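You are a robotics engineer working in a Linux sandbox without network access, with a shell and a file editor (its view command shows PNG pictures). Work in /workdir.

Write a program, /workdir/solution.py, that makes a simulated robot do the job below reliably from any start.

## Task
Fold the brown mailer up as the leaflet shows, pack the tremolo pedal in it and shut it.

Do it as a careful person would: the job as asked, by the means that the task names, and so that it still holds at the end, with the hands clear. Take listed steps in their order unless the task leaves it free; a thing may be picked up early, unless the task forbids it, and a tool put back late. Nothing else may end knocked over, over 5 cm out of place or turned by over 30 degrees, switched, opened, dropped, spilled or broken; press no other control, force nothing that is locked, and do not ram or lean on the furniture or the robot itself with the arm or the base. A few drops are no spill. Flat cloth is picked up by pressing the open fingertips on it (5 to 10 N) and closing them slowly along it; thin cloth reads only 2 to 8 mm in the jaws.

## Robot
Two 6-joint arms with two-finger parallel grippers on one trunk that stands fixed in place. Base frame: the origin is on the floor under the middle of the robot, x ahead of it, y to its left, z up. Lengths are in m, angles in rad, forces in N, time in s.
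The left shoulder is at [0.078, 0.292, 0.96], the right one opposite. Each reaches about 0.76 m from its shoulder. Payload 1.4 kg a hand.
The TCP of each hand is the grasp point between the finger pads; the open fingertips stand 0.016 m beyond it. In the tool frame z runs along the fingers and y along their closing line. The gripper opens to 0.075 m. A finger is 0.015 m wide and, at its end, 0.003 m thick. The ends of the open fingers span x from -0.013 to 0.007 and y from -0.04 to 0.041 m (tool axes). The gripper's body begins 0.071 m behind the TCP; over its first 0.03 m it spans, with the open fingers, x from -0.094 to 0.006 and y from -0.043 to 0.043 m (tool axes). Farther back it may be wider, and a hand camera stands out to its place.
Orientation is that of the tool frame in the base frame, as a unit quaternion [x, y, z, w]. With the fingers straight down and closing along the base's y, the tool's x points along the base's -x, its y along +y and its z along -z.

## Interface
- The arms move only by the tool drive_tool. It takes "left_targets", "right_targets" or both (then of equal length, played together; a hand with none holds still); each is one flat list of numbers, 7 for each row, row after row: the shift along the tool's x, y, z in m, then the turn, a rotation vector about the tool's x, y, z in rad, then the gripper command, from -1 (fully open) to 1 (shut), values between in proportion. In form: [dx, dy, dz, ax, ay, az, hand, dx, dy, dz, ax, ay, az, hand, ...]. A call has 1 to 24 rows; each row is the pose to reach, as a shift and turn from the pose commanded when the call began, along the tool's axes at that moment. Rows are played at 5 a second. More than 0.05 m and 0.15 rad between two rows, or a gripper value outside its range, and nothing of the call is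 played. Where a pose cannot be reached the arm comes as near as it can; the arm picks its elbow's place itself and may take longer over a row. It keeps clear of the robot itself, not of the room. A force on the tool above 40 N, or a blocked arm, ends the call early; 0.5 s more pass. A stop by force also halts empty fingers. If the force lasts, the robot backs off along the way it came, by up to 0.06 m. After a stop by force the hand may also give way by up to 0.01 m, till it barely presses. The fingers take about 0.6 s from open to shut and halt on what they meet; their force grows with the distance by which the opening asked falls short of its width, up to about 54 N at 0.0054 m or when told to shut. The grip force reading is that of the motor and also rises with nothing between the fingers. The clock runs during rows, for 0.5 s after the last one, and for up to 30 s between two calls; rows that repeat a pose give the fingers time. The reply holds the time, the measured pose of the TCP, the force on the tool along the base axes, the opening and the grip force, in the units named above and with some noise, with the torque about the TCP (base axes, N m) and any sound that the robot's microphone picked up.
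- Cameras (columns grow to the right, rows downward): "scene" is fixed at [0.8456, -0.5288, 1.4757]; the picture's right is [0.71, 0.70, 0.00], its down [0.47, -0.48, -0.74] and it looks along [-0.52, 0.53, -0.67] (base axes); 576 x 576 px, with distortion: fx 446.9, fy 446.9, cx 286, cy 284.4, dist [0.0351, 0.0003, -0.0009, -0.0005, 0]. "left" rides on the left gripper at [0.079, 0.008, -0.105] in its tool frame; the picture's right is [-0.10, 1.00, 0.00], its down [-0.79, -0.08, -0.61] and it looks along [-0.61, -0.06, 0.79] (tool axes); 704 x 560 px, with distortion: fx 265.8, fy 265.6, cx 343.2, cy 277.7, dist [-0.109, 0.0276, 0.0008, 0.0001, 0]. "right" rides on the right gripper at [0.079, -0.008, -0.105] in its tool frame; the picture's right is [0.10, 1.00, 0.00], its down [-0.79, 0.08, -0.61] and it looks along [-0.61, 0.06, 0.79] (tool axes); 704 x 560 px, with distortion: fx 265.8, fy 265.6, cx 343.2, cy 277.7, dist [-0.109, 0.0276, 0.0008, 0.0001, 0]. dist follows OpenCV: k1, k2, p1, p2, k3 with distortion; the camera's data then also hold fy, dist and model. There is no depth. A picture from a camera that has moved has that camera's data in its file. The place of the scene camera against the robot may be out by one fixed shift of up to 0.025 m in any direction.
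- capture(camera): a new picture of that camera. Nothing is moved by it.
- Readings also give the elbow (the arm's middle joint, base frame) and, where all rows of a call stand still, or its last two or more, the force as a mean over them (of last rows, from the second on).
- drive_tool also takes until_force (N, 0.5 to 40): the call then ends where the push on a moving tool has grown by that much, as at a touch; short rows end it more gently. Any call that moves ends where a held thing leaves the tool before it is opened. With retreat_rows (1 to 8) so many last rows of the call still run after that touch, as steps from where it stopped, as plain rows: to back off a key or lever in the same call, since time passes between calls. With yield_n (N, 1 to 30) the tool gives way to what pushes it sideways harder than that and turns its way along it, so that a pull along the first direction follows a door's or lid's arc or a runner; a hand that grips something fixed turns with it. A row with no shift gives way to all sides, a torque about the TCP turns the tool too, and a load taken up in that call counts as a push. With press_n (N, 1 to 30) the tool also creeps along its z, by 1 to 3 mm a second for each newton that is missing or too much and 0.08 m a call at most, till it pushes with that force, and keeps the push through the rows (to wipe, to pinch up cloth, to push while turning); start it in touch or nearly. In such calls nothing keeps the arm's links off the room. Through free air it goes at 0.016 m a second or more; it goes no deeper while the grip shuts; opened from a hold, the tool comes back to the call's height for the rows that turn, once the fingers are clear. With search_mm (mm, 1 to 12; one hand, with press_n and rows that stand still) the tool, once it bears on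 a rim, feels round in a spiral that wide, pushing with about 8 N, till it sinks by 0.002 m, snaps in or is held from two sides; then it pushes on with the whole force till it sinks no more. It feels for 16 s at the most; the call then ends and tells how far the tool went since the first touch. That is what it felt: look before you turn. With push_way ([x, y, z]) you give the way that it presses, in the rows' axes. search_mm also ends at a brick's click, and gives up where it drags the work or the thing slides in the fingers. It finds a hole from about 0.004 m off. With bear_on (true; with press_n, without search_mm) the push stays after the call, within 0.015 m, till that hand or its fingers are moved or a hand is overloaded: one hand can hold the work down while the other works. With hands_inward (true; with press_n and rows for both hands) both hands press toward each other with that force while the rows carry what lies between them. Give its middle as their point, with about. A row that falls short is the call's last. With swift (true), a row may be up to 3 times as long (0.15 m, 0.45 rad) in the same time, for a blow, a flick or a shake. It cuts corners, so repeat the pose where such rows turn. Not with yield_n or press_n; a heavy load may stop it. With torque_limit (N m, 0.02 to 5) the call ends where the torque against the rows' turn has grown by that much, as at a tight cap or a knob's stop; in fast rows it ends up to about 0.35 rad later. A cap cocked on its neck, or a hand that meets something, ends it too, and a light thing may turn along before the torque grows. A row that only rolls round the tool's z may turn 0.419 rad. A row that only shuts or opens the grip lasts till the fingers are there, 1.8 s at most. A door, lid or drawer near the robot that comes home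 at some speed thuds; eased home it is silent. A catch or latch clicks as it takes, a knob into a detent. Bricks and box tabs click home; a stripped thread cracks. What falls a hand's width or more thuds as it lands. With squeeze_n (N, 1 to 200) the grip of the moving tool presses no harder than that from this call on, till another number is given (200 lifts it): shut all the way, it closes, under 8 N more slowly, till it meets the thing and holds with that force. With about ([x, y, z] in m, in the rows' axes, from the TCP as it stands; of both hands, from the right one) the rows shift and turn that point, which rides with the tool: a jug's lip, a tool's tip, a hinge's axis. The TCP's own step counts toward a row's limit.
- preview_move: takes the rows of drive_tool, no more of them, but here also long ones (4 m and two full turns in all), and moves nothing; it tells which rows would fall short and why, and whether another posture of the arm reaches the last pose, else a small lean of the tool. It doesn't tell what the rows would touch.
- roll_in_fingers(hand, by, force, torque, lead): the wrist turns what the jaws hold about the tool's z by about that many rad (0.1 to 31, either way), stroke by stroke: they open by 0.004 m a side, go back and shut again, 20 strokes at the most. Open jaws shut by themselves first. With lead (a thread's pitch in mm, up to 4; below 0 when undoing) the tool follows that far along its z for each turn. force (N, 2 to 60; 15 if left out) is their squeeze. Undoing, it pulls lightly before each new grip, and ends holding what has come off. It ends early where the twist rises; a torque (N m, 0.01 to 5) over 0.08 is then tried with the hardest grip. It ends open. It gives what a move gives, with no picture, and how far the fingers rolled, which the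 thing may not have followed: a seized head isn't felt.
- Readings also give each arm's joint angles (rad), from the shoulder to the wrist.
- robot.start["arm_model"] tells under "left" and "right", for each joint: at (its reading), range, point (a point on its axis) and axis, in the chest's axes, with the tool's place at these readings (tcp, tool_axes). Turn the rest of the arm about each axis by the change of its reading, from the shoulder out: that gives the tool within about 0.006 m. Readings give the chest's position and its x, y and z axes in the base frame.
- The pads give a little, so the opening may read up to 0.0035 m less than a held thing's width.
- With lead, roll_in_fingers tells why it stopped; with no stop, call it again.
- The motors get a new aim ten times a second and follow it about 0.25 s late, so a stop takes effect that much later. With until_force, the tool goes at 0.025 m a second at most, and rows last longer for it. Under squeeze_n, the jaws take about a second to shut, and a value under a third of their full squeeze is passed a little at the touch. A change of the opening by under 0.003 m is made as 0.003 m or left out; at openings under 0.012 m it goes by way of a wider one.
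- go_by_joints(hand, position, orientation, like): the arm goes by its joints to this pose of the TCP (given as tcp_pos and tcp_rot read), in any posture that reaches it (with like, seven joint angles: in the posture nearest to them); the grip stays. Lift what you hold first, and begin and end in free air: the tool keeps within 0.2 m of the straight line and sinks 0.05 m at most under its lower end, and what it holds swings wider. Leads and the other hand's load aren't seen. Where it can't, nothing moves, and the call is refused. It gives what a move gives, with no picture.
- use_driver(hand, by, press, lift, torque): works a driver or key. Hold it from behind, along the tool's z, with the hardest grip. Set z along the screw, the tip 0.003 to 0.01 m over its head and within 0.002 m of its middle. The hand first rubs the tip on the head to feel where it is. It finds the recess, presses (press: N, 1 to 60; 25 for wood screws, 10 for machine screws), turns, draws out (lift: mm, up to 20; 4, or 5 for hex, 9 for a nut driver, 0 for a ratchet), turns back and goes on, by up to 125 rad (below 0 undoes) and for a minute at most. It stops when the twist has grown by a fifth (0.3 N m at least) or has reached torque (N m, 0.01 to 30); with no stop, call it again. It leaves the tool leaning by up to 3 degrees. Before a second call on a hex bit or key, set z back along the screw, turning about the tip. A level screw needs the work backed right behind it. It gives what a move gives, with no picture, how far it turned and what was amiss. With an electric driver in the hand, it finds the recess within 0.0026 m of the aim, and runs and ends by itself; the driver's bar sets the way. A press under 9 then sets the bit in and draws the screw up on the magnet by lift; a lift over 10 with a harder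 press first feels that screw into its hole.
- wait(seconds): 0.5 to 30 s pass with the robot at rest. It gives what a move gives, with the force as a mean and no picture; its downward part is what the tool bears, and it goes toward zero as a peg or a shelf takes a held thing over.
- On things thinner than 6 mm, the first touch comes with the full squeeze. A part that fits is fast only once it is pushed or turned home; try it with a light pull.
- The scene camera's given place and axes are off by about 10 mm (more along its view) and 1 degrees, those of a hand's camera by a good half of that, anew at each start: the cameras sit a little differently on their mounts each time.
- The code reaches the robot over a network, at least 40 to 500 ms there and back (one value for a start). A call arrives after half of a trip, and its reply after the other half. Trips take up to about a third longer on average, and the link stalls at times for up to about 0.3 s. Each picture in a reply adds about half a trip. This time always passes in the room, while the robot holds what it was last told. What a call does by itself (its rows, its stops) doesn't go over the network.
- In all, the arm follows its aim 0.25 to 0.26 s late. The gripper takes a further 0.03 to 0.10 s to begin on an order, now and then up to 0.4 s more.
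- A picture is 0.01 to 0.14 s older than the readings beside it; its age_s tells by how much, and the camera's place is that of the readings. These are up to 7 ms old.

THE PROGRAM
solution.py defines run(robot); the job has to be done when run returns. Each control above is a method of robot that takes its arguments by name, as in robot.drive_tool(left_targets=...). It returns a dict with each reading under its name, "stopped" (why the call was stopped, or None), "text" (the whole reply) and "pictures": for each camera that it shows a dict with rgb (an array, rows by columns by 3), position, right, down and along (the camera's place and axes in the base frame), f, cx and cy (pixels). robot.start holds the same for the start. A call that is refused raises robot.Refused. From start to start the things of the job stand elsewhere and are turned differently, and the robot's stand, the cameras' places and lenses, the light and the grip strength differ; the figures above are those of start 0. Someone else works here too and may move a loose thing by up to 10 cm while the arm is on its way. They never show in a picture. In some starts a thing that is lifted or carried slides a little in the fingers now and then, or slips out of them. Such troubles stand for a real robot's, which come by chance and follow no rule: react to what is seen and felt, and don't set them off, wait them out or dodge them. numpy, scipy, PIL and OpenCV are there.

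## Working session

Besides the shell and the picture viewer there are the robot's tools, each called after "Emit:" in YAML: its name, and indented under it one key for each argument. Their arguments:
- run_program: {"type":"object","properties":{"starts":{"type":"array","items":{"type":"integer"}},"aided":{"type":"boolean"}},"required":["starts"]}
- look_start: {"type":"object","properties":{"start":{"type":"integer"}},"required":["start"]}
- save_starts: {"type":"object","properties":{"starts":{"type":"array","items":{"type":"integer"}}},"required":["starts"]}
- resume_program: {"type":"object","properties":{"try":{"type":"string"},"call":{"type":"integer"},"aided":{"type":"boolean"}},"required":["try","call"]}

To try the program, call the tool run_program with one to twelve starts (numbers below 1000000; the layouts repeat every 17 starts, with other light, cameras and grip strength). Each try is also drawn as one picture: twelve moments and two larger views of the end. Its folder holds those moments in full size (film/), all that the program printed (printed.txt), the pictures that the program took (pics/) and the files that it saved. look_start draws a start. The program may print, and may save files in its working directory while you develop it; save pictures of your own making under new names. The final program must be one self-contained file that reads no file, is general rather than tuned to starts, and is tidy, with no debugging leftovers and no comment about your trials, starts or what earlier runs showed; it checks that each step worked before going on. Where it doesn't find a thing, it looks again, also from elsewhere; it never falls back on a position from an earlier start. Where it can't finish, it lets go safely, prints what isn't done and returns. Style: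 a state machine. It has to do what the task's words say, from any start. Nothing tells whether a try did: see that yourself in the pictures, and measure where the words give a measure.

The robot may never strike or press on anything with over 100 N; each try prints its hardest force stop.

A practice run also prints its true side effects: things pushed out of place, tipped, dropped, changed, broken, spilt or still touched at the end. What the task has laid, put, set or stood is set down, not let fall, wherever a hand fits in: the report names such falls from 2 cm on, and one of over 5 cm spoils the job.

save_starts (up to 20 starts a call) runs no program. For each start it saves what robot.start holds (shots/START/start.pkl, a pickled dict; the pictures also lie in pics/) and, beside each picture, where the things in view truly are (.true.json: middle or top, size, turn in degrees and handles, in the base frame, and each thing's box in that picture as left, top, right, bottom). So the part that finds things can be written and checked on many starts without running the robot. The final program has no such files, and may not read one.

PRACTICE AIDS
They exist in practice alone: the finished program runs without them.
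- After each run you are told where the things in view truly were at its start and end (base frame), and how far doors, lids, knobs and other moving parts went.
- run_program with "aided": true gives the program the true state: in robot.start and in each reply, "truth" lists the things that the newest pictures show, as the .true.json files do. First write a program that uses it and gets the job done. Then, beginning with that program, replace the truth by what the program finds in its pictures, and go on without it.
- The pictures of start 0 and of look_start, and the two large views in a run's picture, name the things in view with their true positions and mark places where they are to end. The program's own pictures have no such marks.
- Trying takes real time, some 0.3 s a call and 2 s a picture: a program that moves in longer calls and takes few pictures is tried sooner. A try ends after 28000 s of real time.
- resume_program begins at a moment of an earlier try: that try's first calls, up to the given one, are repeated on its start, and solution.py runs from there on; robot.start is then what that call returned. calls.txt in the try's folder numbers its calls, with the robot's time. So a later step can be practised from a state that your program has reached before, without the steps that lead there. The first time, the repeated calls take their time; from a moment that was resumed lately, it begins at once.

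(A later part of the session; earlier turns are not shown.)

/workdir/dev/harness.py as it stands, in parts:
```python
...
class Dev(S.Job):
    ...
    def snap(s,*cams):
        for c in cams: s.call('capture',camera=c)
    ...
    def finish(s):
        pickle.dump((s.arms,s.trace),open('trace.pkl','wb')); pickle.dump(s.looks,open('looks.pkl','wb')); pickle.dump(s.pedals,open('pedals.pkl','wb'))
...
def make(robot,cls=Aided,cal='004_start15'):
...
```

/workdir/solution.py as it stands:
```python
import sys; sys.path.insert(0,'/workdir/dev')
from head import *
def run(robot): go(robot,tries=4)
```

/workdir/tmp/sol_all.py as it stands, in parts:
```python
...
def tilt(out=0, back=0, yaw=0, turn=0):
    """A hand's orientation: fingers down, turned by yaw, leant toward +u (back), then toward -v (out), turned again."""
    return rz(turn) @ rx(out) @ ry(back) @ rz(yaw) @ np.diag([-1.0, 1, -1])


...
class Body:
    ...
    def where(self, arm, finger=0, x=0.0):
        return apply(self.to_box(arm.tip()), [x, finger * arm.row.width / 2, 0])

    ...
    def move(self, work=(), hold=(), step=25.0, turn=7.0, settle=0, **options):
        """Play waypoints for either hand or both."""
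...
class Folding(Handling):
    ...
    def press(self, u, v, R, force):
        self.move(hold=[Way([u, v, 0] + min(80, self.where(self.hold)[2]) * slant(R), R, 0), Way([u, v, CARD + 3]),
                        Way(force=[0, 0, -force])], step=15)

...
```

```bash
cd /workdir; for d in runs/087_start{51,52,54,55,56,58,59,60,62}; do echo "### $d"; awk '/== back wall/{p=1} p{print} /== start front wall|== recovered/{if(p)exit}' $d/log.txt | grep -E "lift_front|== back" | cut -c1-150 | head -9; done
```

```text
### runs/087_start51
== back wall call 110 t=238 wall=552 lbe-23 B90 lw23 rbe-23
111 lift_front: R[-111,-38,70] F[0,1,0] w36 L[4,12,176] F[-1,1,0] w0 
112 lift_front: L[148,16,152] F[1,-1,1] w0 box[8,1,0,23,22] lbe-20 B78 rbe-20
114 lift_front: g6 R[-82,-40,34] F[1,1,1] w11 box[9,0,1,12,11] lbe-15 F5 B69 rbe-13
115 lift_front: L[-9,129,180] F[1,-2,0] w0 box[9,0,1,12,11] B73
116 lift_front: g54 R[-82,-41,36] F[2,2,3] w2 lbe-18 F47 rbe-17
117 lift_front: g54 R[-31,-39,46] F[0,-1,15] w2 box[8,3,2,0,0] F100 B76
118 lift_front: g54 R[-63,-36,44] F[1,1,2] w2 box[8,4,1,0,1] F60
119 lift_front: R[-69,-120,100] F[-1,0,-1] w36 box[-4,2,0,0,0] F50
### runs/087_start52
== back wall call 167 t=344 wall=772 lbe-20 lw20 B89 rbe-20
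168 lift_front: R[-110,-39,67] F[1,0,1] w36 L[12,13,180] F[-1,0,0] w0 
169 lift_front: L[148,15,152] F[-2,2,-1] w0 box[6,0,0,22,20] lbe-17 B77 rbe-18
170 lift_front: g2 R[-86,-40,32] F[1,-1,1] w12 box[6,1,0,12,11] B68 rbe-13
171 lift_front: L[-10,127,180] F[0,-1,0] w0 box[6,1,0,12,11] lbe-14
172 lift_front: g22 R[-87,-43,29] F[2,1,0] w7 box[4,-1,0,3,3] B72 F25
173 lift_front: g24 R[-40,-41,47] F[-2,-2,16] w7 box[18,0,0,0,0] F77
174 lift_front: g51 R[-59,-38,45] F[1,0,1] w2 box[16,2,0,0,0] F58
176 lift_front: R[-69,-119,100] F[0,0,0] w36 box[3,1,0,0,0] F37
### runs/087_start54
== back wall call 137 t=248 wall=611 B87 rbe-14 lw25 lbe-14
138 lift_front: R[-111,-39,67] F[0,0,0] w36 L[13,13,179] F[-1,0,0] w0 
139 lift_front: L[147,15,150] F[-1,1,0] w0 box[4,1,0,20,17] B76
140 lift_front: g5 R[-84,-40,33] F[-1,1,2] w13 box[5,1,0,13,11] B70 rbe-11 lbe-11 F5
141 lift_front: L[-9,127,180] F[1,-1,0] w0 box[5,1,0,13,11] 
142 lift_front: g18 R[-87,-43,28] F[1,0,2] w8 box[1,-2,-1,4,4] F28
143 lift_front: g49 R[-35,-43,43] F[-1,-2,12] w3 box[3,-3,0,0,0] F103
144 lift_front: g50 R[-65,-39,41] F[0,0,2] w2 box[5,0,-1,0,1] F62
145 lift_front: R[-68,-118,101] F[1,1,-1] w36 box[-8,2,0,0,0] F50
### runs/087_start55
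== back wall call 122 t=224 wall=561 lbe-22 lw20 B90 rbe-22
123 lift_front: R[-110,-39,69] F[0,0,1] w36 L[4,14,178] F[-1,1,0] w0 
124 lift_front: L[148,14,152] F[-2,1,-1] w0 box[7,0,0,22,22] B78
125 lift_front: g4 R[-84,-39,32] F[0,0,2] w12 box[7,1,0,10,11] lbe-16 B68 F4 rbe-14
126 lift_front: L[-9,129,179] F[0,-2,0] w0 box[7,1,0,11,10] B72
127 lift_front: g22 R[-87,-41,29] F[1,1,0] w7 box[2,0,0,1,2] F29 rbe-17
128 lift_front: g23 R[-40,-41,47] F[-1,-2,15] w7 box[16,1,0,0,0] B75 F81
129 lift_front: g60 R[-58,-38,44] F[0,0,3] w2 box[16,2,0,0,1] F58
131 lift_front: R[-68,-119,100] F[0,0,-2] w36 box[3,2,0,0,0] F39
### runs/087_start56
== back wall call 171 t=283 wall=702 B87 rbe-15 lbe-15 lw24
172 lift_front: R[-110,-40,66] F[1,0,2] w36 L[15,12,179] F[0,1,-1] w0 
173 lift_front: L[148,15,152] F[-2,1,0] w0 box[6,0,0,20,18] B76
174 lift_front: g6 R[-84,-40,33] F[0,0,0] w12 box[6,1,0,12,10] F5 B68 rbe-11 lbe-11
175 lift_front: L[-8,129,180] F[0,-1,0] w0 box[6,1,0,12,10] 
176 lift_front: g21 R[-88,-43,27] F[0,0,3] w6 box[0,-3,-1,0,0] F36
177 lift_front: g52 R[-28,-41,45] F[0,-2,14] w2 box[13,1,1,0,0] F100 B71
178 lift_front: g52 R[-62,-39,42] F[2,0,1] w2 box[10,1,0,0,0] F60
179 lift_front: R[-69,-118,100] F[0,0,0] w36 box[-4,3,0,0,0] F49
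### runs/087_start58
== back wall call 120 t=252 wall=571 lbe-16 B87 lw22 rbe-16
121 lift_front: R[-110,-40,69] F[0,0,2] w36 L[12,15,178] F[-1,0,0] w0 
122 lift_front: L[146,14,153] F[-1,1,-1] w0 box[6,0,0,19,17] B76
123 lift_front: g5 R[-84,-40,34] F[-1,1,1] w12 box[6,1,0,12,10] lbe-11 F5 B69 rbe-11
124 lift_front: L[-9,129,179] F[0,-1,0] w0 box[6,1,0,12,10] 
125 lift_front: g20 R[-86,-43,30] F[2,1,4] w6 box[1,-3,-1,2,2] F32
126 lift_front: g60 R[-33,-42,45] F[0,-1,12] w2 box[5,-2,-1,0,0] F102 B73
127 lift_front: g60 R[-63,-39,44] F[0,0,3] w2 box[8,-1,-1,0,1] F62
128 lift_front: R[-68,-118,103] F[1,0,-1] w36 box[-6,0,-1,0,0] F52
### runs/087_start59
== back wall call 150 t=288 wall=657 lbe-15 B88 lw20 rbe-15
151 lift_front: R[-110,-40,67] F[1,0,2] w36 L[11,14,179] F[0,1,0] w0 
152 lift_front: L[147,14,150] F[-1,2,-1] w0 box[6,0,0,21,18] B76
154 lift_front: g8 R[-83,-41,34] F[-1,0,-1] w11 box[8,1,0,11,10] lbe-11 B68 F7 rbe-11
155 lift_front: L[-9,130,180] F[0,-1,0] w0 box[8,1,0,11,10] 
156 lift_front: g60 R[-81,-41,36] F[-3,0,8] w2 B71 F48
157 lift_front: g61 R[-31,-40,46] F[0,0,15] w2 box[9,5,1,0,1] F100
158 lift_front: g60 R[-62,-38,43] F[-1,0,5] w2 box[9,5,1,0,1] F60
160 lift_front: R[-68,-120,100] F[1,0,-1] w36 box[-2,3,0,0,0] B74 F49
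### runs/087_start60
== back wall call 125 t=236 wall=574 lbe-18 B88 lw20 rbe-18
126 lift_front: R[-109,-38,68] F[0,0,1] w36 L[14,11,180] F[0,1,0] w0 
127 lift_front: L[148,15,153] F[-2,1,-1] w0 box[6,0,-1,21,19] B76
129 lift_front: g7 R[-82,-40,35] F[-1,1,-1] w11 box[9,1,-1,11,10] lbe-12 B69 F6 rbe-11
130 lift_front: L[-8,130,181] F[1,-1,1] w0 box[9,1,-1,11,10] 
131 lift_front: g54 R[-78,-41,38] F[0,0,7] w2 box[3,2,-1,0,0] B72 F47
132 lift_front: g54 R[-28,-37,48] F[2,-1,18] w2 box[13,6,1,0,0] F99
133 lift_front: g54 R[-60,-36,46] F[1,1,2] w2 box[11,7,0,0,0] F60
134 lift_front: R[-69,-120,100] F[1,1,0] w36 box[-1,5,0,0,0] F48
### runs/087_start62
== back wall call 113 t=230 wall=543 lbe-19 lw24 B88 rbe-19
114 lift_front: R[-111,-39,69] F[0,0,0] w36 L[9,12,182] F[-2,0,0] w0 
115 lift_front: L[147,13,155] F[-1,1,0] w0 box[6,1,-1,21,20] B77
116 lift_front: g5 R[-84,-41,34] F[-1,0,2] w13 box[6,1,-1,12,11] lbe-13 B70 F5 rbe-12
117 lift_front: L[-8,129,182] F[1,-1,1] w0 box[6,1,-1,12,11] 
118 lift_front: g18 R[-87,-44,29] F[0,2,1] w7 box[0,-3,-2,2,2] B73 F32
119 lift_front: g52 R[-33,-43,44] F[-1,-2,9] w2 box[6,-1,-1,0,0] F102
120 lift_front: g52 R[-63,-40,42] F[1,-1,2] w2 box[7,0,-2,0,0] F61
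121 lift_front: R[-68,-119,102] F[1,1,-1] w36 box[-6,0,-1,0,0] F52
```

```bash
cd /workdir; ls -d runs/08[0-2]*; for d in runs/082_start*; do echo "### $d"; awk '/== back wall/{p=1} p{print} /== start front wall|== recovered/{if(p)exit}' $d/log.txt | grep -E "lift_front|== back" | cut -c1-150 | head -7; done
```

```text
runs/080_start17
runs/080_start18
runs/080_start19
runs/080_start21
runs/080_start22
runs/080_start23
runs/080_start25
runs/080_start27
runs/080_start28
runs/080_start29
runs/080_start31
runs/080_start33
runs/081_start15
runs/082_start34
runs/082_start36
runs/082_start37
runs/082_start39
runs/082_start41
runs/082_start43
runs/082_start44
runs/082_start46
runs/082_start47
runs/082_start48
runs/082_start49
runs/082_start50
### runs/082_start34
== back wall call 106 t=201 wall=670 lbe-17 lw20 B88 rbe-17
107 lift_front: R[-110,-39,69] F[1,0,1] w36 L[11,15,179] F[0,1,0] w0 
108 lift_front: L[146,15,150] F[1,0,1] w0 box[6,0,0,21,19] B76
109 lift_front: g5 R[-84,-38,34] F[0,2,1] w13 box[6,0,0,12,11] lbe-11 B69 rbe-10 F5
110 lift_front: L[-10,129,180] F[1,-1,1] w0 box[6,0,0,12,11] 
111 lift_front: g54 R[-80,-39,36] F[-3,0,9] w2 F48
112 lift_front: g54 R[-30,-36,46] F[1,0,12] w2 box[9,5,0,0,0] B72 F101
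### runs/082_start36
== back wall call 206 t=384 wall=1272 B88 lbe-16 rbe-16 lw24
207 lift_front: R[-111,-39,67] F[0,-1,0] w36 L[11,15,178] F[-1,1,0] w0 
208 lift_front: L[147,14,151] F[-1,1,0] w0 box[6,0,0,20,18] B76
210 lift_front: g7 R[-82,-40,34] F[-1,0,0] w11 box[8,1,0,11,10] F6 B69 lbe-11 rbe-11
211 lift_front: L[-9,129,180] F[1,-1,0] w0 box[9,1,0,11,10] 
212 lift_front: g58 R[-80,-41,37] F[1,0,5] w2 F47
213 lift_front: g58 R[-29,-38,47] F[1,-2,18] w2 box[11,4,1,0,0] F100 B72
### runs/082_start37
== back wall call 126 t=252 wall=820 B91 rbe-25 lw22 lbe-25
127 lift_front: R[-110,-40,68] F[0,0,1] w36 L[1,15,175] F[-1,1,0] w0 
128 lift_front: L[147,15,150] F[-2,1,-1] w0 box[8,1,-1,23,23] B78 rbe-23 lbe-22
129 lift_front: g3 R[-85,-41,32] F[0,1,1] w12 box[8,1,-1,12,13] B69 rbe-18 lbe-19
130 lift_front: L[-10,128,179] F[1,-1,0] w0 box[8,1,-1,12,13] B73
131 lift_front: g22 R[-86,-43,30] F[1,0,2] w7 box[5,-1,0,6,5] B78 F20
132 lift_front: g21 R[-39,-41,46] F[-1,-3,16] w7 box[19,1,0,0,0] F78
### runs/082_start39
== back wall call 139 t=289 wall=980 B87 rbe-14 lbe-14 lw24
140 lift_front: R[-112,-39,68] F[-1,0,0] w36 L[15,13,180] F[-1,1,-1] w0 
141 lift_front: L[149,14,153] F[1,-1,1] w0 box[5,1,0,20,17] B76
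142 lift_front: g6 R[-85,-40,32] F[-1,0,2] w13 box[5,1,-1,11,9] F6 B67 rbe-10 lbe-10
143 lift_front: L[-9,129,181] F[1,-1,0] w0 box[5,1,-1,11,9] 
144 lift_front: g52 R[-81,-39,36] F[0,2,5] w2 box[-1,2,-1,0,0] F48 B70
145 lift_front: g52 R[-30,-36,46] F[2,-1,13] w2 box[9,6,0,0,0] F101
### runs/082_start41
### runs/082_start43
== back wall call 140 t=320 wall=960 lbe-16 lw22 B88 rbe-16
141 lift_front: R[-111,-39,68] F[0,0,1] w36 L[14,12,180] F[-1,1,0] w0 
142 lift_front: L[147,14,153] F[-2,2,0] w0 box[5,1,0,20,18] B76
144 lift_front: g7 R[-83,-41,34] F[0,0,2] w12 box[7,2,0,11,10] lbe-11 B68 F6 rbe-11
145 lift_front: L[-9,129,180] F[1,-2,0] w0 box[7,2,0,11,10] 
146 lift_front: g54 R[-80,-41,37] F[0,1,7] w2 F47
147 lift_front: g54 R[-29,-38,47] F[1,-2,16] w2 box[9,5,1,0,0] B72 F100
### runs/082_start44
== back wall call 157 t=284 wall=1003 lw20 B88 lbe-17 rbe-17
158 lift_front: R[-110,-40,70] F[1,0,1] w36 L[11,13,180] F[0,1,0] w0 
159 lift_front: L[148,14,153] F[-1,2,-1] w0 box[6,0,0,21,19] B77
160 lift_front: g9 R[-82,-40,36] F[0,0,1] w11 box[7,2,0,12,10] B69 lbe-11 rbe-11 F7
161 lift_front: L[-8,128,180] F[1,-1,0] w0 box[8,2,0,12,10] 
162 lift_front: g58 R[-81,-40,37] F[1,1,3] w2 F48
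163 lift_front: g58 R[-30,-39,47] F[0,0,11] w2 box[8,5,1,0,1] B73 F100
### runs/082_start46
== back wall call 208 t=380 wall=1217 B87 rbe-15 lw20 lbe-15
209 lift_front: R[-109,-40,68] F[1,-1,1] w36 L[13,13,180] F[0,1,0] w0 
210 lift_front: L[148,14,151] F[-1,1,0] w0 box[4,0,-1,21,18] B76
212 lift_front: R[-84,-41,32] F[0,0,0] w12 box[5,0,0,10,8] B67 rbe-11 lbe-11 F7
213 lift_front: L[-9,129,180] F[1,-1,1] w0 box[5,0,0,9,8] 
214 lift_front: g50 R[-80,-39,38] F[1,1,6] w2 box[2,2,0,0,0] B70 F47
215 lift_front: g50 R[-29,-38,47] F[1,-1,15] w2 box[11,5,1,0,0] F99
### runs/082_start47
== back wall call 111 t=229 wall=759 lbe-21 lw21 B89 rbe-21
112 lift_front: R[-109,-40,69] F[1,1,1] w36 L[6,14,177] F[-1,2,0] w0 
113 lift_front: L[148,15,152] F[0,-1,0] w0 box[7,1,0,22,21] lbe-19 B77 rbe-19
114 lift_front: g5 R[-86,-39,32] F[-1,0,1] w12 box[7,2,0,11,11] lbe-15 B69 F4 rbe-13
115 lift_front: L[-9,129,180] F[1,0,0] w0 box[7,2,0,12,10] B73
116 lift_front: g53 R[-82,-39,36] F[0,1,5] w2 box[1,4,-1,0,0] F48 rbe-16
117 lift_front: g53 R[-30,-36,47] F[0,0,16] w2 box[11,7,1,0,0] B76 F100
### runs/082_start48
== back wall call 141 t=265 wall=861 lbe-14 B87 lw20 rbe-14
142 lift_front: R[-109,-40,67] F[0,0,1] w36 L[14,13,179] F[0,0,0] w0 
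143 lift_front: L[147,15,152] F[-1,1,0] w0 box[4,0,0,20,17] B76
144 lift_front: g9 R[-83,-40,33] F[0,0,1] w12 box[5,2,-1,11,10] lbe-10 B68 F9 rbe-10
146 lift_front: L[-9,129,180] F[1,-1,1] w0 box[7,1,-1,13,11] 
147 lift_front: g20 R[-84,-44,31] F[0,1,4] w4 box[-3,-2,-1,0,0] F44
148 lift_front: g14 R[-32,-41,43] F[0,0,11] w3 box[7,0,0,0,0] F100
### runs/082_start49
== back wall call 84 t=159 wall=525 lbe-19 B89 lw20 rbe-19
85 lift_front: R[-107,-39,69] F[0,-1,0] w36 L[10,12,178] F[0,1,-2] w0 
86 lift_front: L[148,14,152] F[-2,1,-1] w0 box[6,1,-1,21,20] lbe-17 B77
87 lift_front: g5 R[-83,-40,34] F[-1,-1,1] w13 box[7,1,-1,13,11] F6 lbe-13 B70 rbe-11
88 lift_front: L[-7,128,181] F[1,-1,0] w0 box[8,2,-1,13,11] 
89 lift_front: g17 R[-84,-43,29] F[0,1,3] w7 box[3,-1,-1,3,3] F30 rbe-14
90 lift_front: g7 R[-37,-43,44] F[-1,-2,10] w5 box[10,-2,-1,0,0] F94 B73
### runs/082_start50
== back wall call 140 t=280 wall=980 B89 lbe-20 lw20 rbe-20
141 lift_front: R[-110,-40,65] F[0,-1,0] w36 L[8,13,178] F[0,1,0] w0 
142 lift_front: L[147,15,149] F[1,-1,1] w0 box[7,1,1,22,21] B77
143 lift_front: g9 R[-83,-40,33] F[0,-1,1] w12 box[8,2,0,10,9] B68 lbe-12 F6 rbe-11
144 lift_front: L[-9,128,179] F[0,-1,1] w0 box[8,2,0,10,9] 
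145 lift_front: g59 R[-79,-40,37] F[-2,-2,9] w2 box[4,1,0,0,0] B72 lbe-15 F46 rbe-15
146 lift_front: g59 R[-27,-38,46] F[2,0,14] w2 box[14,5,1,0,1] F100
```

```bash
cd /workdir; awk '/== measure/{p=1} p{print}' runs/087_start53/log.txt | cut -c1-220
```

```text
== measure call 132 t=207 wall=509 
133 press: R[80,13,0] F[0,1,21] w0 
134 get_under: L[131,-127,9] F[0,0,1] w40 
135 get_under: L[131,-126,-1] F[-1,0,4] w40 
137 get_under: L[138,-113,10] F[-1,-1,-1] w40 lw13
139 lift_wing: L[121,-160,59] F[1,0,-1] w40 lw23
140 let_go: R[66,29,85] F[1,-1,-1] w0 box[2,1,-1,0,0] 
   look#7 295 0.97 err [1.2, 0.9, -0.0] lw24/23 1.5s
== open way call 143 t=235 wall=567 lw23
145 press: R[-14,43,0] F[-2,2,18] w0 
146 raise_back: L[120,-139,24] F[-1,0,1] w0 
147 raise_back: L[102,-53,68] F[-2,0,0] w0 box[4,-3,-4,0,0] lw36
148 raise_back: L[-4,-62,44] F[0,0,0] w0 box[4,-3,-4,0,0] 
149 raise_back: R[-38,83,2] F[-6,5,16] w0 box[4,-3,-4,0,1] 
150 raise_back: L[-25,-70,13] F[0,0,1] w0 box[4,-3,-4,0,1] 
152 raise_back: L[11,-190,130] F[2,1,0] w0 box[5,-2,-5,0,1] 
   look#8 380 0.99 err [-0.3, -0.4, 0.4] rbe0/0 lbe2/0 B2/1 lw24/36 1.3s
155 press: R[-10,50,1] F[-1,3,17] w0 box[2,2,0,0,0] 
156 raise_back: L[122,-139,27] F[-1,0,1] w0 box[2,2,0,0,0] 
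157 raise_back: L[102,-53,69] F[0,0,1] w0 box[6,0,-3,0,0] 
158 raise_back: L[-3,-59,43] F[2,0,-1] w0 box[6,0,-3,0,0] 
159 raise_back: R[-39,84,2] F[-2,1,14] w0 box[6,0,-3,0,1] 
160 raise_back: L[-23,-69,14] F[1,1,0] w0 box[6,0,-3,0,1] 
162 raise_back: L[11,-189,130] F[2,0,1] w0 box[6,0,-3,0,1] 
   look#9 375 0.99 err [-0.0, -0.2, -0.4] rbe0/0 lbe2/0 B3/2 lw24/38 1.3s
165 press: R[-9,50,1] F[-2,1,16] w0 box[7,8,0,0,0] 
166 raise_back: L[122,-143,25] F[0,0,0] w0 box[7,9,0,0,0] 
167 raise_back: L[104,-60,54] F[4,-3,-4] w0 box[15,3,-6,3,5] ro3 rfe3 B51 L3 lw42
   !! left hand out of reach, approached as far as the arm can: row 2 (row 2: joint 4 at its end (1 is at the shoulder); short by 0.016 m and 0.087 rad)
!!!! HITCH back wall left hand out of reach, approached as far as the arm can: row 2 (row 2: joint 4 at its end (1 is at the shoulder); short by 0.016 m and 0.087 rad)
169 withdraw: L[89,-61,68] F[6,-9,4] w0 box[18,1,-8,0,0] B82 lw39
   !! left hand out of reach, approached as far as the arm can: row 3 (row 3: joint 4 at its end (1 is at the shoulder); short by 0.007 m and 0.0 rad)
171 withdraw: L[86,-64,70] F[1,-3,0] w0 box[18,1,-8,0,0] B94
   !! left hand out of reach, approached as far as the arm can: row 4 (row 4: joint 4 at its end (1 is at the shoulder); short by 0.012 m and 0.0 rad)
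173 withdraw: L[84,-67,78] F[1,0,0] w0 box[18,1,-8,0,0] 
   !! left hand out of reach, approached as far as the arm can: row 3 (row 3: joint 4 at its end (1 is at the shoulder); short by 0.007 m and 0.0 rad)
== NOT RECOVERED call 175 t=327 wall=782 B94 L2 lw39
GAVE UP
```

```bash
cd /workdir; grep -vE "take_view|slide_blan|rest:|withdraw" runs/087_start57/log.txt | cut -c1-200
```

```text
!!!! HITCH survey the flat mailer was not seen well enough
== recovered call 19 t=28 wall=73 
   calib n16 misfit 1.3 max 2.3 gauge [-22.4, 13.1, 2.7] at [407.0, 183.0, 26.0] 4s
== full survey call 48 t=70 wall=182 
49 find_pedal: R[501,-140,190] F[-1,-1,-1] w0 
   pedal False true [0.464, -0.172, 0.756] 69.0 tilt 0 err [60.4, 79.9, 18.3]
51 find_pedal: R[432,-229,169] F[2,0,0] w0 
   pedal True true [0.464, -0.172, 0.756] 69.0 tilt 0 err [-0.2, 2.8, -1.4]
   grasp -20 (32, 0)
53 take_pedal: R[1,-40,88] F[-2,0,0] w72 
   pedal True true [0.464, -0.172, 0.756] 69.0 tilt 0 err [-1.7, -0.8, -1.0]
55 take_pedal: R[0,-25,65] F[-1,0,1] w72 
56 take_pedal: R[-2,1,20] F[-1,-1,1] w72 
57 take_pedal: g60 R[-1,1,19] F[-1,-1,1] w44 
58 carry: g60 R[-1,0,35] F[0,0,-3] w44 
59 carry: g60 R[-1,0,38] F[0,0,-2] w44 
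60 carry: g60 R[0,-1,19] F[-1,-3,2] w44 
61 put_pedal: R[-1,-38,87] F[1,3,0] w68 
62 find_pedal: R[500,-142,188] F[0,-1,-1] w0 
   pedal True true [0.637, -0.176, 0.756] 10.0 tilt 0 err [0.4, 1.1, -0.7]
== clear pedal call 64 t=100 wall=244 
   look#0 322 0.98 err [-0.2, -0.0, 0.1]  1.1s
   look#1 487 1.00 err [0.0, 0.6, -0.1]  1.0s
   look#2 488 1.00 err [0.5, -0.2, -0.1]  0.9s
   look#3 501 1.00 err [-0.3, 0.3, -0.3]  1.2s
== place blank call 103 t=164 wall=395 
   calib n19 misfit 1.4 max 2.7 gauge [-18.1, 13.6, 2.6] at [393.0, 63.0, 11.0] 4s
== measure call 132 t=198 wall=483 
133 press: R[79,12,-3] F[0,1,23] w0 
134 get_under: L[132,-123,9] F[-1,0,1] w40 
135 get_under: L[131,-124,0] F[0,-1,6] w40 
137 get_under: L[145,-106,22] F[0,0,0] w40 
139 lift_wing: L[121,-158,58] F[1,0,0] w40 
140 let_go: R[64,27,82] F[2,-1,-1] w0 
   look#4 316 0.98 err [2.0, -0.9, -0.1] lw1/0 1.6s
!!!! HITCH open way the wing did not come up
   look#5 526 1.00 err [-0.8, 0.3, -0.4]  1.4s
== recovered call 151 t=240 wall=561 
   look#6 528 1.00 err [-0.8, 0.2, -0.4]  1.1s
   look#7 499 1.00 err [0.4, 0.1, -0.5]  0.8s
   look#8 496 1.00 err [0.3, -0.2, 0.5]  0.9s
   look#9 499 1.00 err [0.1, -0.4, 0.5]  1.5s
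== place blank call 181 t=291 wall=665 
   calib n19 misfit 1.6 max 2.6 gauge [-18.0, 14.5, 2.9] at [393.0, 63.0, 10.0] 5s
== measure call 210 t=327 wall=753 
211 press: R[80,13,-1] F[-1,2,23] w0 
212 get_under: L[131,-125,9] F[0,0,0] w40 
213 get_under: L[130,-125,0] F[1,-1,8] w40 
215 get_under: L[145,-106,20] F[0,1,1] w40 
217 lift_wing: L[120,-159,57] F[1,0,-2] w40 
218 let_go: R[64,29,84] F[4,-3,-1] w0 
   look#10 321 0.98 err [2.6, -0.6, 0.4] lw1/0 2.2s
!!!! HITCH open way the wing did not come up
   look#11 528 1.00 err [0.0, 0.0, 0.2]  1.4s
== recovered call 229 t=369 wall=835 
   look#12 525 1.00 err [0.0, -0.1, 0.2]  1.4s
   look#13 502 1.00 err [0.2, 0.7, 0.1]  1.2s
   look#14 494 1.00 err [-0.1, -0.0, -0.8]  1.0s
   look#15 505 1.00 err [0.0, 0.1, -0.8]  1.3s
   look#16 499 1.00 err [-0.0, -0.6, -0.8]  1.1s
== place blank call 268 t=438 wall=954 
   calib n19 misfit 1.5 max 2.7 gauge [-18.2, 14.1, 2.1] at [394.0, 63.0, 9.0] 5s
== measure call 297 t=474 wall=1042 
298 press: R[80,12,-1] F[0,1,22] w0 
299 get_under: L[129,-124,6] F[-2,-2,0] w40 
300 get_under: L[129,-124,-1] F[0,-1,8] w40 
302 get_under: L[145,-106,18] F[-1,0,0] w40 
304 lift_wing: L[119,-159,56] F[1,0,-1] w40 
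305 let_go: R[64,29,82] F[3,-1,0] w0 
   look#17 315 0.97 err [2.1, 0.2, 0.8] lw1/0 1.3s
!!!! HITCH open way the wing did not come up
   look#18 532 1.00 err [-0.5, 0.8, 0.5]  1.1s
== recovered call 316 t=515 wall=1122 
   look#19 533 1.00 err [-0.6, 0.7, 0.5]  1.4s
   look#20 507 1.00 err [-0.5, -0.1, 0.5]  0.9s
   look#21 501 1.00 err [0.2, 0.0, 0.6]  1.4s
   look#22 506 1.00 err [0.1, 0.4, 0.6]  0.9s
== place blank call 346 t=567 wall=1226 
   calib n19 misfit 1.5 max 2.8 gauge [-17.5, 14.6, 2.6] at [395.0, 63.0, 9.0] 4s
== measure call 375 t=601 wall=1304 
376 press: R[81,14,0] F[1,0,22] w0 
377 get_under: L[132,-124,9] F[1,0,0] w40 
378 get_under: L[131,-125,0] F[-1,-1,7] w40 
380 get_under: L[146,-107,20] F[0,1,0] w40 
382 lift_wing: L[121,-160,59] F[1,0,-2] w40 
383 let_go: R[64,29,86] F[2,-1,1] w0 
   look#23 316 0.98 err [1.9, -0.4, 0.6] lw1/0 1.8s
!!!! HITCH open way the wing did not come up
   look#24 530 1.00 err [-0.8, 0.3, 0.5]  1.0s
== recovered call 394 t=642 wall=1388 
GAVE UP
```

```bash
cd /workdir; for d in runs/087_start{44,51,52,54,55,56,58,59,60,62} runs/082_start*; do echo "$(basename $d) $(awk '/== open way/{p=1} p{print} /== back wall|== recovered/{if(p)exit}' $d/log.txt | grep -E "raise_back|press|== open" | head -4 | sed -E 's/== open way.*wall=[0-9]+//; s/^[0-9]+ [a-z_]+: //; s/ w0//' | grep -vE '^L\[1[12][0-9],-1[34]' | tr '\n' '|' | cut -c1-170)"; done
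```

```text
087_start44  lw20|R[-15,43,0] F[-1,0,15] |L[111,-58,55] F[3,-5,-2] box[8,-6,-9,0,0] L4 lw36 B48|
087_start51  lw20|R[-17,45,-2] F[0,0,14] box[-2,0,0,0,0] |L[112,-60,55] F[3,-6,0] box[7,-6,-7,0,0] B42 lw47 L4|
087_start52  lw20|R[-17,43,-1] F[2,-1,13] box[-2,0,-1,0,0] |L[110,-59,55] F[3,-4,-2] box[7,-6,-7,0,0] lw34 B47 L4|
087_start54  lw25|R[-16,46,-3] F[-1,0,14] box[-2,-1,0,0,0] |L[109,-59,54] F[3,-4,-1] box[6,-7,-7,0,1] B47 L4 lw46|
087_start55  lw20|R[-14,42,1] F[-2,2,16] |L[109,-60,56] F[1,-4,-2] box[7,-3,-7,0,1] lw33 B50 L4|
087_start56  lw24|R[-14,45,-1] F[-3,3,17] |L[109,-57,59] F[1,-3,0] box[6,-5,-5,0,0] B51 lw34|
087_start58  lw22|R[-16,44,1] F[-3,2,16] box[-2,0,-1,0,0] |L[108,-58,58] F[1,-3,-3] box[6,-5,-7,0,1] B52 lw31 L4|
087_start59  lw20|R[-15,42,0] F[-3,0,18] |L[108,-58,55] F[0,-4,-3] box[6,-5,-6,0,1] B50 lw33 L4|
087_start60  lw20|R[-15,43,0] F[-1,1,15] |L[109,-59,57] F[2,-3,-2] box[6,-5,-7,0,1] B49 lw33 L4|
087_start62  lw23|R[-17,45,-2] F[0,0,15] box[-2,0,0,0,0] |L[112,-59,59] F[1,-5,0] box[8,-6,-8,0,0] lw48 L4 B46|
082_start34  lw20|R[-26,44,-3] F[3,-1,18] |L[121,-64,40] F[1,-3,-2] box[3,-4,-4,0,0] lw34 B29 L4|
082_start36  lw24|R[-27,47,-3] F[3,-2,18] |L[120,-63,42] F[0,-2,-1] box[2,-3,-4,0,0] B32 L4 lw33|
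082_start37  lw22|R[-29,49,-8] F[-4,2,23] box[-2,-1,0,0,0] |L[123,-63,42] F[1,-3,-1] box[3,-5,-5,0,0] L4 B32 lw36|
082_start39  lw24|R[-25,47,-3] F[1,-2,19] |L[122,-63,43] F[0,-2,-1] box[2,-3,-3,0,0] B32 L4 lw34|
082_start41  lw22|R[-29,46,-7] F[-1,-1,22] |L[123,-63,42] F[1,-5,-2] box[2,-2,-3,0,0] B31 lw35 L3|
082_start43  lw22|R[-29,45,-4] F[0,-1,20] box[-2,0,-1,0,0] |L[122,-62,43] F[2,-3,-2] box[2,-2,-4,0,0] lw33 B32 L4|
082_start44  lw20|R[-29,46,-5] F[2,0,19] box[-2,1,0,0,0] |L[126,-61,44] F[1,-4,-1] box[5,-5,-5,0,0] L4 lw38 B30|
082_start46  lw20|R[-29,42,-3] F[-1,0,22] box[-2,-1,0,0,0] |L[122,-62,42] F[1,-3,-2] box[3,-4,-4,0,0] B31 L4 lw33|
082_start47  lw20|R[-30,45,-6] F[2,-1,20] box[-2,0,0,0,0] |L[122,-63,43] F[2,-4,-1] box[2,-4,-4,0,0] lw33 B31 L4|
082_start48  lw20|R[-28,46,-5] F[1,0,20] box[-2,1,0,0,0] |L[123,-61,42] F[0,-3,-1] box[3,-4,-5,0,0] B32 lw33 L3|
082_start49  lw20|R[-28,48,-8] F[0,0,20] box[-2,0,-1,0,0] |L[122,-63,41] F[0,-3,-2] box[2,-3,-4,0,0] B29 lw34 L4|
082_start50  lw20|R[-27,43,-2] F[0,0,20] |L[123,-62,42] F[1,-3,-1] box[5,-4,-5,0,0] B31 L4 lw33|
```

```bash
cd /workdir; for d in runs/087_start* runs/082_start* runs/080_start*; do echo "$(basename $d) $(grep -E "get_under: L|press: R" $d/log.txt | head -4 | sed -E 's/^[0-9]+ [a-z_]+: //; s/ w[0-9]+//' | tr '\n' '|' | cut -c1-170)"; done; awk '/== tuck/{p=1} p{print}' runs/087_start55/log.txt | grep -E "look|HITCH|==" | cut -c1-220 | head -12
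```

```text
087_start44 R[82,12,0] F[-1,1,20] |L[130,-125,8] F[0,1,0] |L[130,-124,-1] F[-1,-1,8] |L[139,-112,9] F[-1,-1,-1] lw10|
087_start51 R[80,13,-1] F[-1,1,20] |L[129,-126,9] F[0,0,0] |L[129,-126,0] F[1,-1,10] |L[139,-113,10] F[-1,-1,0] lw9|
087_start52 R[79,13,-1] F[-1,1,22] |L[131,-125,8] F[0,-1,0] |L[131,-125,0] F[1,0,10] |L[139,-113,11] F[0,-2,-1] lw10|
087_start53 R[80,13,0] F[0,1,21] |L[131,-127,9] F[0,0,1] |L[131,-126,-1] F[-1,0,4] |L[138,-113,10] F[-1,-1,-1] lw13|
087_start54 R[79,14,-1] F[1,1,21] |L[131,-125,7] F[-2,-1,1] |L[131,-125,-1] F[-2,-1,6] |L[138,-113,8] F[-1,-1,-2] lw11|
087_start55 R[80,12,0] F[0,0,22] |L[131,-125,8] F[1,0,1] |L[131,-126,-1] F[-1,-1,8] |L[140,-113,11] F[0,-1,-1] lw9|
087_start56 R[80,13,-1] F[-1,1,22] |L[132,-124,9] F[1,0,1] |L[131,-125,0] F[-1,-1,6] |L[138,-113,8] F[-1,-2,0] lw10|
087_start57 R[79,12,-3] F[0,1,23] |L[132,-123,9] F[-1,0,1] |L[131,-124,0] F[0,-1,6] |L[145,-106,22] F[0,0,0] |
087_start58 R[79,14,0] F[0,1,22] |L[132,-124,10] F[-1,0,1] |L[131,-124,0] F[-1,-2,7] |L[138,-113,10] F[0,-3,-1] lw10|
087_start59 R[81,12,0] F[-1,2,23] |L[130,-125,8] F[0,0,1] |L[130,-125,0] F[0,-1,9] |L[138,-113,10] F[0,-1,-1] lw9|
087_start60 R[81,14,0] F[2,2,22] |L[130,-125,9] F[0,-1,1] |L[130,-126,0] F[-2,-2,9] |L[138,-113,10] F[-1,-1,0] lw10|
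087_start62 R[81,15,-1] F[1,0,20] |L[133,-124,10] F[0,0,1] |L[132,-124,0] F[0,-1,6] |L[141,-112,12] F[0,-2,0] lw12|
082_start34 R[80,15,-2] F[0,1,23] |L[131,-125,9] F[-1,0,0] |L[130,-125,0] F[1,0,10] |L[139,-113,10] F[0,-1,-1] lw9|
082_start36 R[78,14,-2] F[-1,0,22] |L[131,-124,7] F[0,0,0] |L[131,-124,-1] F[3,-1,10] |L[138,-112,8] F[-1,-2,0] lw11|
082_start37 R[78,14,-3] F[0,2,24] |L[130,-125,6] F[-3,-1,0] |L[130,-125,-1] F[2,0,10] |L[137,-112,7] F[-1,-1,-1] lw10|
082_start39 R[78,14,-2] F[-1,1,25] |L[133,-124,10] F[-2,-1,1] |L[133,-125,-1] F[1,0,7] |L[139,-113,9] F[-2,-2,-1] lw12|
082_start41 R[79,13,-2] F[0,1,23] |L[132,-124,8] F[-1,-1,1] |L[132,-125,0] F[3,0,9] |L[138,-114,10] F[0,-2,-1] lw10|
082_start43 R[78,13,-2] F[1,1,23] |L[132,-123,9] F[-2,-1,0] |L[132,-123,0] F[1,-2,5] |L[138,-113,11] F[-1,-2,-1] lw10|
082_start44 R[78,14,-1] F[1,1,21] |L[131,-125,9] F[-1,0,0] |L[130,-125,-1] F[-2,-2,7] |L[139,-113,9] F[-2,-2,1] lw9|
082_start46 R[79,13,-2] F[0,1,24] |L[131,-125,8] F[-2,-1,-1] |L[130,-124,0] F[-1,-1,7] |L[138,-113,11] F[-1,-2,-1] lw10|
082_start47 R[79,12,-2] F[-1,2,23] |L[133,-124,10] F[-2,-1,1] |L[131,-124,0] F[2,-1,10] |L[139,-113,9] F[-1,-1,0] lw8|
082_start48 R[80,13,-2] F[0,0,23] |L[131,-124,8] F[1,0,0] |L[130,-124,0] F[1,0,7] |L[138,-112,10] F[-1,-1,0] lw11|
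082_start49 R[81,15,-2] F[-2,2,22] |L[133,-126,8] F[1,1,-1] |L[131,-126,0] F[2,0,9] |L[138,-114,11] F[-1,-2,1] lw10|
082_start50 R[80,13,-2] F[1,1,23] |L[130,-124,7] F[-1,0,0] |L[129,-124,-1] F[2,-1,8] |L[138,-112,9] F[-2,-2,1] lw8|
080_start17 R[75,16,-11] F[7,-4,19] |L[134,-119,6] F[0,-1,1] |L[134,-121,0] F[1,0,10] |L[138,-113,10] F[-2,-2,-1] lw10|
080_start18 R[74,16,-12] F[5,-3,20] |L[135,-120,7] F[1,0,1] |L[134,-120,-1] F[-1,-2,6] |L[139,-113,9] F[-2,-2,0] lw10|
080_start19 R[74,16,-11] F[7,-5,18] |L[134,-121,7] F[-1,0,1] |L[134,-121,-1] F[-2,-1,8] |L[139,-112,8] F[-1,-2,-1] lw11|
080_start21 
080_start22 R[76,17,-11] F[6,-5,18] |L[132,-120,8] F[-2,-1,1] |L[133,-119,-1] F[0,-1,8] |
080_start23 R[72,15,-12] F[6,-4,18] |L[134,-120,8] F[0,-1,1] |L[134,-120,-1] F[-1,-2,7] |L[138,-112,10] F[-1,-1,-1] lw10|
080_start25 R[71,14,-12] F[2,-1,24] |L[136,-122,6] F[-2,-1,0] |L[135,-122,0] F[0,-2,9] |L[139,-115,11] F[-1,-2,0] lw11|
080_start27 R[74,14,-11] F[1,-1,22] |L[132,-121,6] F[-1,-1,1] |L[133,-121,-1] F[-1,-1,10] |L[138,-113,9] F[-1,-2,0] lw10|
080_start28 R[74,14,-12] F[4,-4,20] |L[135,-123,8] F[-2,0,0] |L[134,-121,0] F[2,0,8] |L[139,-113,9] F[-1,-2,0] lw10|
080_start29 
080_start31 R[75,16,-12] F[-1,1,24] |L[134,-120,9] F[-1,-1,1] |L[134,-120,0] F[2,-1,10] |R[-29,49,-8] F[6,-3,17] |
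080_start33 R[77,14,-10] F[5,-3,21] |L[134,-122,7] F[-1,-1,0] |L[133,-122,0] F[-2,-1,8] |L[145,-107,20] F[0,1,-1] box[4,4,-4,0,1] |
== tuck call 330 t=716 wall=1992 lt83 lo90 li96 lbe89 lfe89 lw90 B89 F90 rfe89 rbe89 T40 ro90 rt85 ri94 rw90
   look#28 365 0.95 err [-0.0, 0.0, 0.1] L71/91 T-14/88 1.7s
!!!! HITCH lid the lid did not stay shut
   look#29 357 0.77 err [0.1, -0.1, 0.3] L71/91 T-14/88 2.3s
== recovered call 361 t=776 wall=2138 lt83 lo90 li96 lbe89 lfe89 lw90 B91 F89 L91 rfe89 rbe89 T88 ro90 rt85 ri94 rw90
!!!! HITCH lid the lid stands half open
   look#30 355 0.78 err [0.1, -0.5, 0.2] L71/91 T-14/88 3.0s
== recovered call 371 t=787 wall=2158 lt83 lo90 li96 lbe89 lfe89 lw90 B91 F89 L91 rfe89 rbe89 T88 ro90 rt85 ri94 rw90
!!!! HITCH lid the lid stands half open
   look#31 368 0.79 err [0.2, -0.3, 0.2] L71/91 T-14/88 2.2s
== recovered call 381 t=798 wall=2177 lt83 lo90 li96 lbe89 lfe89 lw90 B91 F89 L91 rfe89 rbe89 T88 ro90 rt85 ri94 rw90
!!!! HITCH lid the lid stands half open
```

```bash
cd /workdir; cat dev/w.sh; cat dev/head.py; cat /tmp/ed.py; ls runs/087_start57 runs/087_start57/film; cat dev/src/b_sight.py
```

```text
#!/bin/bash
# w.sh : write solution.py from stdin with the dev header
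(echo "import sys; sys.path.insert(0,'/workdir/dev')"; echo "from head import *"; cat) > /workdir/solution.py
import sys; sys.path.insert(0,'/workdir/dev')
from harness import *
Way=S.Way; tilt=S.tilt; on_wall=S.on_wall; square_to_wall=S.square_to_wall
def fine(j): j.fine=1
def mid(j): j.fine=2
def coarse(j): j.fine=0
def pic(j): j.snap('scene')
def ck(j): j.checkpoint('ck')
def left(j): j.side=1
def right(j): j.side=-1
def ang(j): j.say('      ',' '.join('%s%.1f'%(SH[k],j.tang[k]) for k in (('outer',j.side),('top',j.side),('inner',j.side),'front','back')))
def sub(f,a,b):
    p='/workdir/dev/src/'+f; s=open(p).read(); assert s.count(a)==1,(f,a,s.count(a)); open(p,'w').write(s.replace(a,b))
runs/087_start57:
calls.txt
film
film.png
log.txt
looks.pkl
pedals.pkl
pics
printed.txt
solution.py
texts.txt
trace.pkl

runs/087_start57/film:
00_0s.png
01_31s.png
02_56s.png
03_93s.png
04_118s.png
05_166s.png
06_213s.png
07_293s.png
08_366s.png
09_489s.png
10_570s.png
11_641s.png
# ---------------------------------------------------------------- pictures

CARD_WARMTH, PEDAL_WARMTH = 0.47, 0.75       # log(red / blue) over that of the table


class Picture:
    """A picture reduced to the warmth of its colours, blank where it is dark or shows the robot."""

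    def __init__(self, data, place, play, robot_parts):
        self.data, self.place = data, place
        self.play = np.repeat([play[0], np.radians(play[1])], 3)        # how far the camera may be off
        rgb = cv2.GaussianBlur(data["rgb"].astype(np.float32), (0, 0), 0.7) + 4
        hidden = np.zeros(rgb.shape[:2], np.uint8)
        for part in robot_parts:
            if apply(inverse(place), part)[:, 2].min() > 15:
                hull = cv2.convexHull(self.project(part).astype(np.int32))
                cv2.fillConvexPoly(hidden, hull, 1)
                cv2.polylines(hidden, [hull], True, 1, 7)
        warmth, light = np.log(rgb[..., 0] / rgb[..., 2]), rgb.mean(2)
        self.known = (hidden == 0) & (light > 0.27 * np.percentile(light, 90))
        values = warmth[self.known] if self.known.any() else np.zeros(1)
        self.warmth = warmth - np.median(values[values < np.percentile(values, 8) + 0.07])
        self.maps = {}

    def project(self, points, place=None):
        p = apply(inverse(self.place if place is None else place), points)
        x, y = np.moveaxis(np.clip(p[..., :2] / np.maximum(p[..., 2:], 1e-3), -2.6, 2.6), -1, 0)
        k1, k2, p1, p2, k3 = self.data["dist"]
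        r2 = x * x + y * y
        gain = 1 + r2 * (k1 + r2 * (k2 + r2 * k3))
        return np.stack([self.data["f"] * (x * gain + 2 * p1 * x * y + p2 * (r2 + 2 * x * x)) + self.data["cx"],
                         self.data["fy"] * (y * gain + p1 * (r2 + 2 * y * y) + 2 * p2 * x * y) + self.data["cy"]], -1)

    def likeness(self, thing):
        """1 where a pixel has the thing's colour, -1 where it has not, 0 where that can't be told."""
        if thing not in self.maps:
            self.maps[thing] = (np.clip(thing.colour(self.warmth), -1, 1) * self.known).astype(np.float32)
        return self.maps[thing]

    def sample(self, thing, pixels):
        return map_coordinates(self.likeness(thing), [pixels[..., 1], pixels[..., 0]], order=1)


def camera_place(data):
    return pose(np.array(data["position"]) * 1000,
                nearest_rotation(np.array([data["right"], data["down"], data["along"]], float).T))


# ---------------------------------------------------------------- finding things by their outlines

class Thing:
    """Flat faces on the table. A state is a dict with x, y, turn and the angles of its creases."""

    def __init__(self, outlines, thickness, face_poses, colour):
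        self.face_poses, self.colour = face_poses, colour
        self.faces, self.spans, first = {}, [], 0
        for key, outline in outlines.items():
            rim = []
            for corner, side in zip(outline, np.roll(outline, -1, 0) - outline):
                length = np.linalg.norm(side)
                count = int(length / 5) + 1
                rim += [[(*corner + side * t / count, thickness / 2), (*side / length, 0), (0, 0, thickness / 2)]
                        for t in range(count)]
            self.faces[key] = np.array(rim)
            self.spans.append(slice(first, first + len(rim)))
            first += len(rim)

    def rim(self, state):
        """Points round all faces in the base frame, the way along at each, and half the thickness across."""
        T = state_pose(state)
        poses = self.face_poses(state)
        rims = []
        for key, rim in self.faces.items():
            P = T @ poses[key]
            rims.append(rim @ P[:3, :3].T + [P[:3, 3], (0, 0, 0), (0, 0, 0)])
        return np.concatenate(rims).transpose(1, 0, 2)

    def cover(self, picture, rims, place=None):
        """The pixels that faces with these rims cover."""
        mask = np.zeros(picture.known.shape, np.uint8)
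        for rim in rims:
            pixels = np.round(picture.project(rim, place) * 8).astype(np.int32)
            for span in self.spans:
                cv2.fillPoly(mask, [pixels[span]], 1, shift=3)
        return mask


def state_pose(state):
    return flat_pose(state["x"], state["y"], state["turn"])


def pose_state(T):
    return {"x": T[0, 3], "y": T[1, 3], "turn": heading(T)}


def block(size):
    """A block with the pedal's colour, its length along y."""
    outlines, poses = {}, {}
    for axis, R in enumerate((ry(90), rx(90), np.eye(3))):
        for sign in (-1, 1):
            outlines[axis, sign] = np.array([(1, 1), (-1, 1), (-1, -1), (1, -1)]) * np.abs(R.T @ size)[:2] / 2
            poses[axis, sign] = pose(np.array(size) / 2 * (sign * np.eye(3)[axis] + [0, 0, 1]), R)
    return Thing(outlines, 0, lambda state: poses, lambda warmth: (warmth - PEDAL_WARMTH) / 0.25)


MAILER = Thing({key: panel.outline for key, panel in PANELS.items()}, CARD, panel_poses,
               lambda warmth: (2 * warmth / CARD_WARMTH - 1) * (warmth < PEDAL_WARMTH))
PEDAL = block((42, 92, 31))


def merit_of(pictures, thing, sample):
    """A measure of how much of the thing's colour a state covers, less what else it covers; at most about 1 a picture."""
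    def covers(state):
        points = thing.rim(state)[:1]
        return [thing.cover(picture, points) > 0 for picture in pictures]

    areas = [500.0 + cover.sum() for cover in covers(sample)]
    return lambda state: sum(picture.likeness(thing)[cover].sum() / area
                             for picture, cover, area in zip(pictures, covers(state), areas))


def climb(merit, state, spread):
    """Change the state, by steps that begin as large as spread, till its merit grows no more."""
    best = merit(state)
    for scale in (1, 1, 0.5, 0.5, 0.25):
        for key, step in spread.items():
            for sign in (1, -1):
                for _ in range(3):
                    trial = {**state, key: state[key] + sign * scale * step}
                    score = merit(trial)
                    if score < best + 2e-4:
                        break
                    state, best = trial, score
    return state


def sweep(pictures, thing, state, reach, turns):
    """Likely states within reach of the given one, the best first."""
    points = thing.rim({**state, "x": 0, "y": 0, "turn": 0})[0] - [0, 0, TABLE_Z]
    points = np.concatenate([(0.7 * points[span] + 0.3 * points[span].mean(0))[::6] for span in thing.spans])
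    steps = np.arange(-reach, reach + 1, 15)
    places = np.array([(state["x"] + a, state["y"] + b, TABLE_Z) for a in steps for b in steps])
    found = []
    for turn in state["turn"] + np.array(turns):
        cloud = places[:, None] + points @ rz(turn).T
        scores = sum(picture.sample(thing, picture.project(cloud)).mean(1) for picture in pictures)
        x, y, _ = places[scores.argmax()]
        found.append((scores.max(), {**state, "x": x, "y": y, "turn": turn}))
    return [state for _, state in sorted(found, key=lambda item: -item[0])]


def match_edges(picture, place, thing, rim, reach):
    """Pair points of the thing's silhouette with the nearest edges in the picture."""
    points, along, across = rim
    cover = thing.cover(picture, (points + across, points - across), place)
    middle = picture.project(points, place)
    normals = (picture.project(points + along, place) - middle)[:, ::-1] * [1, -1]
    normals /= np.linalg.norm(normals, axis=1)[:, None] + 1e-12
    sides = np.sign(np.sum((picture.project(points + across, place) - middle) * normals, 1))
    index, sides, normals = np.tile(np.arange(len(points)), 2), np.r_[sides, -sides][:, None], np.r_[normals, -normals]
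    pixels = picture.project(points[index] + sides * across[index], place)

    def beside(offsets):
        return pixels[:, None] + np.array(offsets)[:, None] * normals[:, None]

    probes = beside([-2, 2, 4])
    covered = map_coordinates(cover, [probes[..., 1], probes[..., 0]], order=0, cval=1)
    keep = (covered == [1, 0, 0]).all(1)
    index, sides, normals, pixels = index[keep], sides[keep], normals[keep], pixels[keep]
    offsets = np.arange(-reach - 2, reach + 2.6, 0.5)
    values = picture.sample(thing, beside(offsets))
    before, after, offsets = values[:, 4:-5], values[:, 5:-4], offsets[4:-5]
    edges = (before > 0) & (after <= 0) & (values[:, :-9] > 0.3) & (values[:, 9:] < -0.3)
    offsets = np.where(edges, offsets + 0.5 * before / np.maximum(before - after, 1e-6), np.inf)
    offsets = offsets[np.arange(len(offsets)), np.abs(offsets).argmin(1)]
    hit = np.isfinite(offsets)
    missed = ~hit & (np.abs(picture.sample(thing, beside([-3, 3]))) > 0.5).all(1)
    return index[hit], sides[hit], normals[hit], pixels[hit] + offsets[hit, None] * normals[hit], missed.sum()


def nudged(place, change):
    return place @ pose(change[:3], rotation(change[3:]))


@dataclass
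class Sighting:
    state: dict
    places: list            # of the cameras
    covariance: np.ndarray  # of the free parts of the state, then of those places
    hits: int               # points of the silhouette that lie on an edge
    share: float            # their share among those that could be told

    def good(self, hits=60, share=0.7):
        return self.hits >= hits and self.share >= share


def fit(pictures, thing, state, spread):
    """Lay the silhouette on the edges, by changing what spread names and the places of the cameras."""
    scales = np.concatenate([list(spread.values()), *[picture.play for picture in pictures]])

    def unpack(x):
        x = x * scales
        return ({**state, **{key: state.get(key, 0) + change for key, change in zip(spread, x)}},
                [nudged(picture.place, change) for picture, change in zip(pictures, x[len(spread):].reshape(-1, 6))])

    def gaps(x):
        trial, places = unpack(x)
        points, _, across = thing.rim(trial)
        return np.concatenate([np.sum((picture.project(points[index] + sides * across[index], place) - edges) * normals, 1)
                               for picture, place, (index, sides, normals, edges, _) in zip(pictures, places, matches)])

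    x = np.zeros(len(scales))
    for reach in (16, 12, 8, 5, 4, 3, 3):
        trial, places = unpack(x)
        matches = [match_edges(picture, place, thing, thing.rim(trial), reach) for picture, place in zip(pictures, places)]
        gap = gaps(x)
        J = np.array([(gaps(x + change) - gap) / 1e-3 for change in np.eye(len(x)) * 1e-3]).T
        change = np.zeros(len(x))
        for _ in range(6):
            weights = 2.5 / reach ** 2 / (1 + ((gap + J @ change) / (0.3 * reach)) ** 2)
            information = J.T @ (J * weights[:, None]) + np.eye(len(x))
            change = -np.linalg.solve(information, J.T @ (weights * gap) + x)
        x += change
    hits = int(np.sum(np.abs(gaps(x)) < 2))
    return Sighting(*unpack(x), np.linalg.inv(information) * np.outer(scales, scales), hits,
                    hits / (1 + len(gap) + sum(match[-1] for match in matches)))
```

```bash
cd /workdir; cp -r dev/src dev/src_old5; dev/w.sh <<'E'
def run(robot):
    j=make(robot,cls=Dev,cal=None); j.side=1
    try:
        j.press(85, 10, tilt(-15, -15), 20)
        frame=S.rz(-32); place=[137.5,-116.6]
        def corner(inward, z, R=None, force=None):
            return Way(np.r_[place, 0] + frame @ [0, inward, z], R if R is None else frame @ R, 40, force and frame @ force, finger=-1, x=-6)
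        j.move([corner(-11, 30, tilt(8, 2, turn=8)), corner(-11, 7)])
        j.move([corner(-11, -5)], step=4, settle=1); j.snap('left')
        table = j.where(j.work, -1, -6)[2] + 0.6; z=table+8
        for w in [corner(0, table, force=[0, 2, -6]), corner(0, table, force=[0, 5.5, -6]), corner(0, table, force=[0, 5.5, 0]), corner(0.5, z, force=[0, 5.5, 1])]:
            j.move([w],step=4,turn=6); j.say('     ',np.round(j.where(j.work,-1,-6),1), np.round(frame.T@(j.where(j.work,-1,-6)-np.r_[place,0]),1)); j.snap('left')
    finally: j.finish()
E
```

```text
(no output)
```

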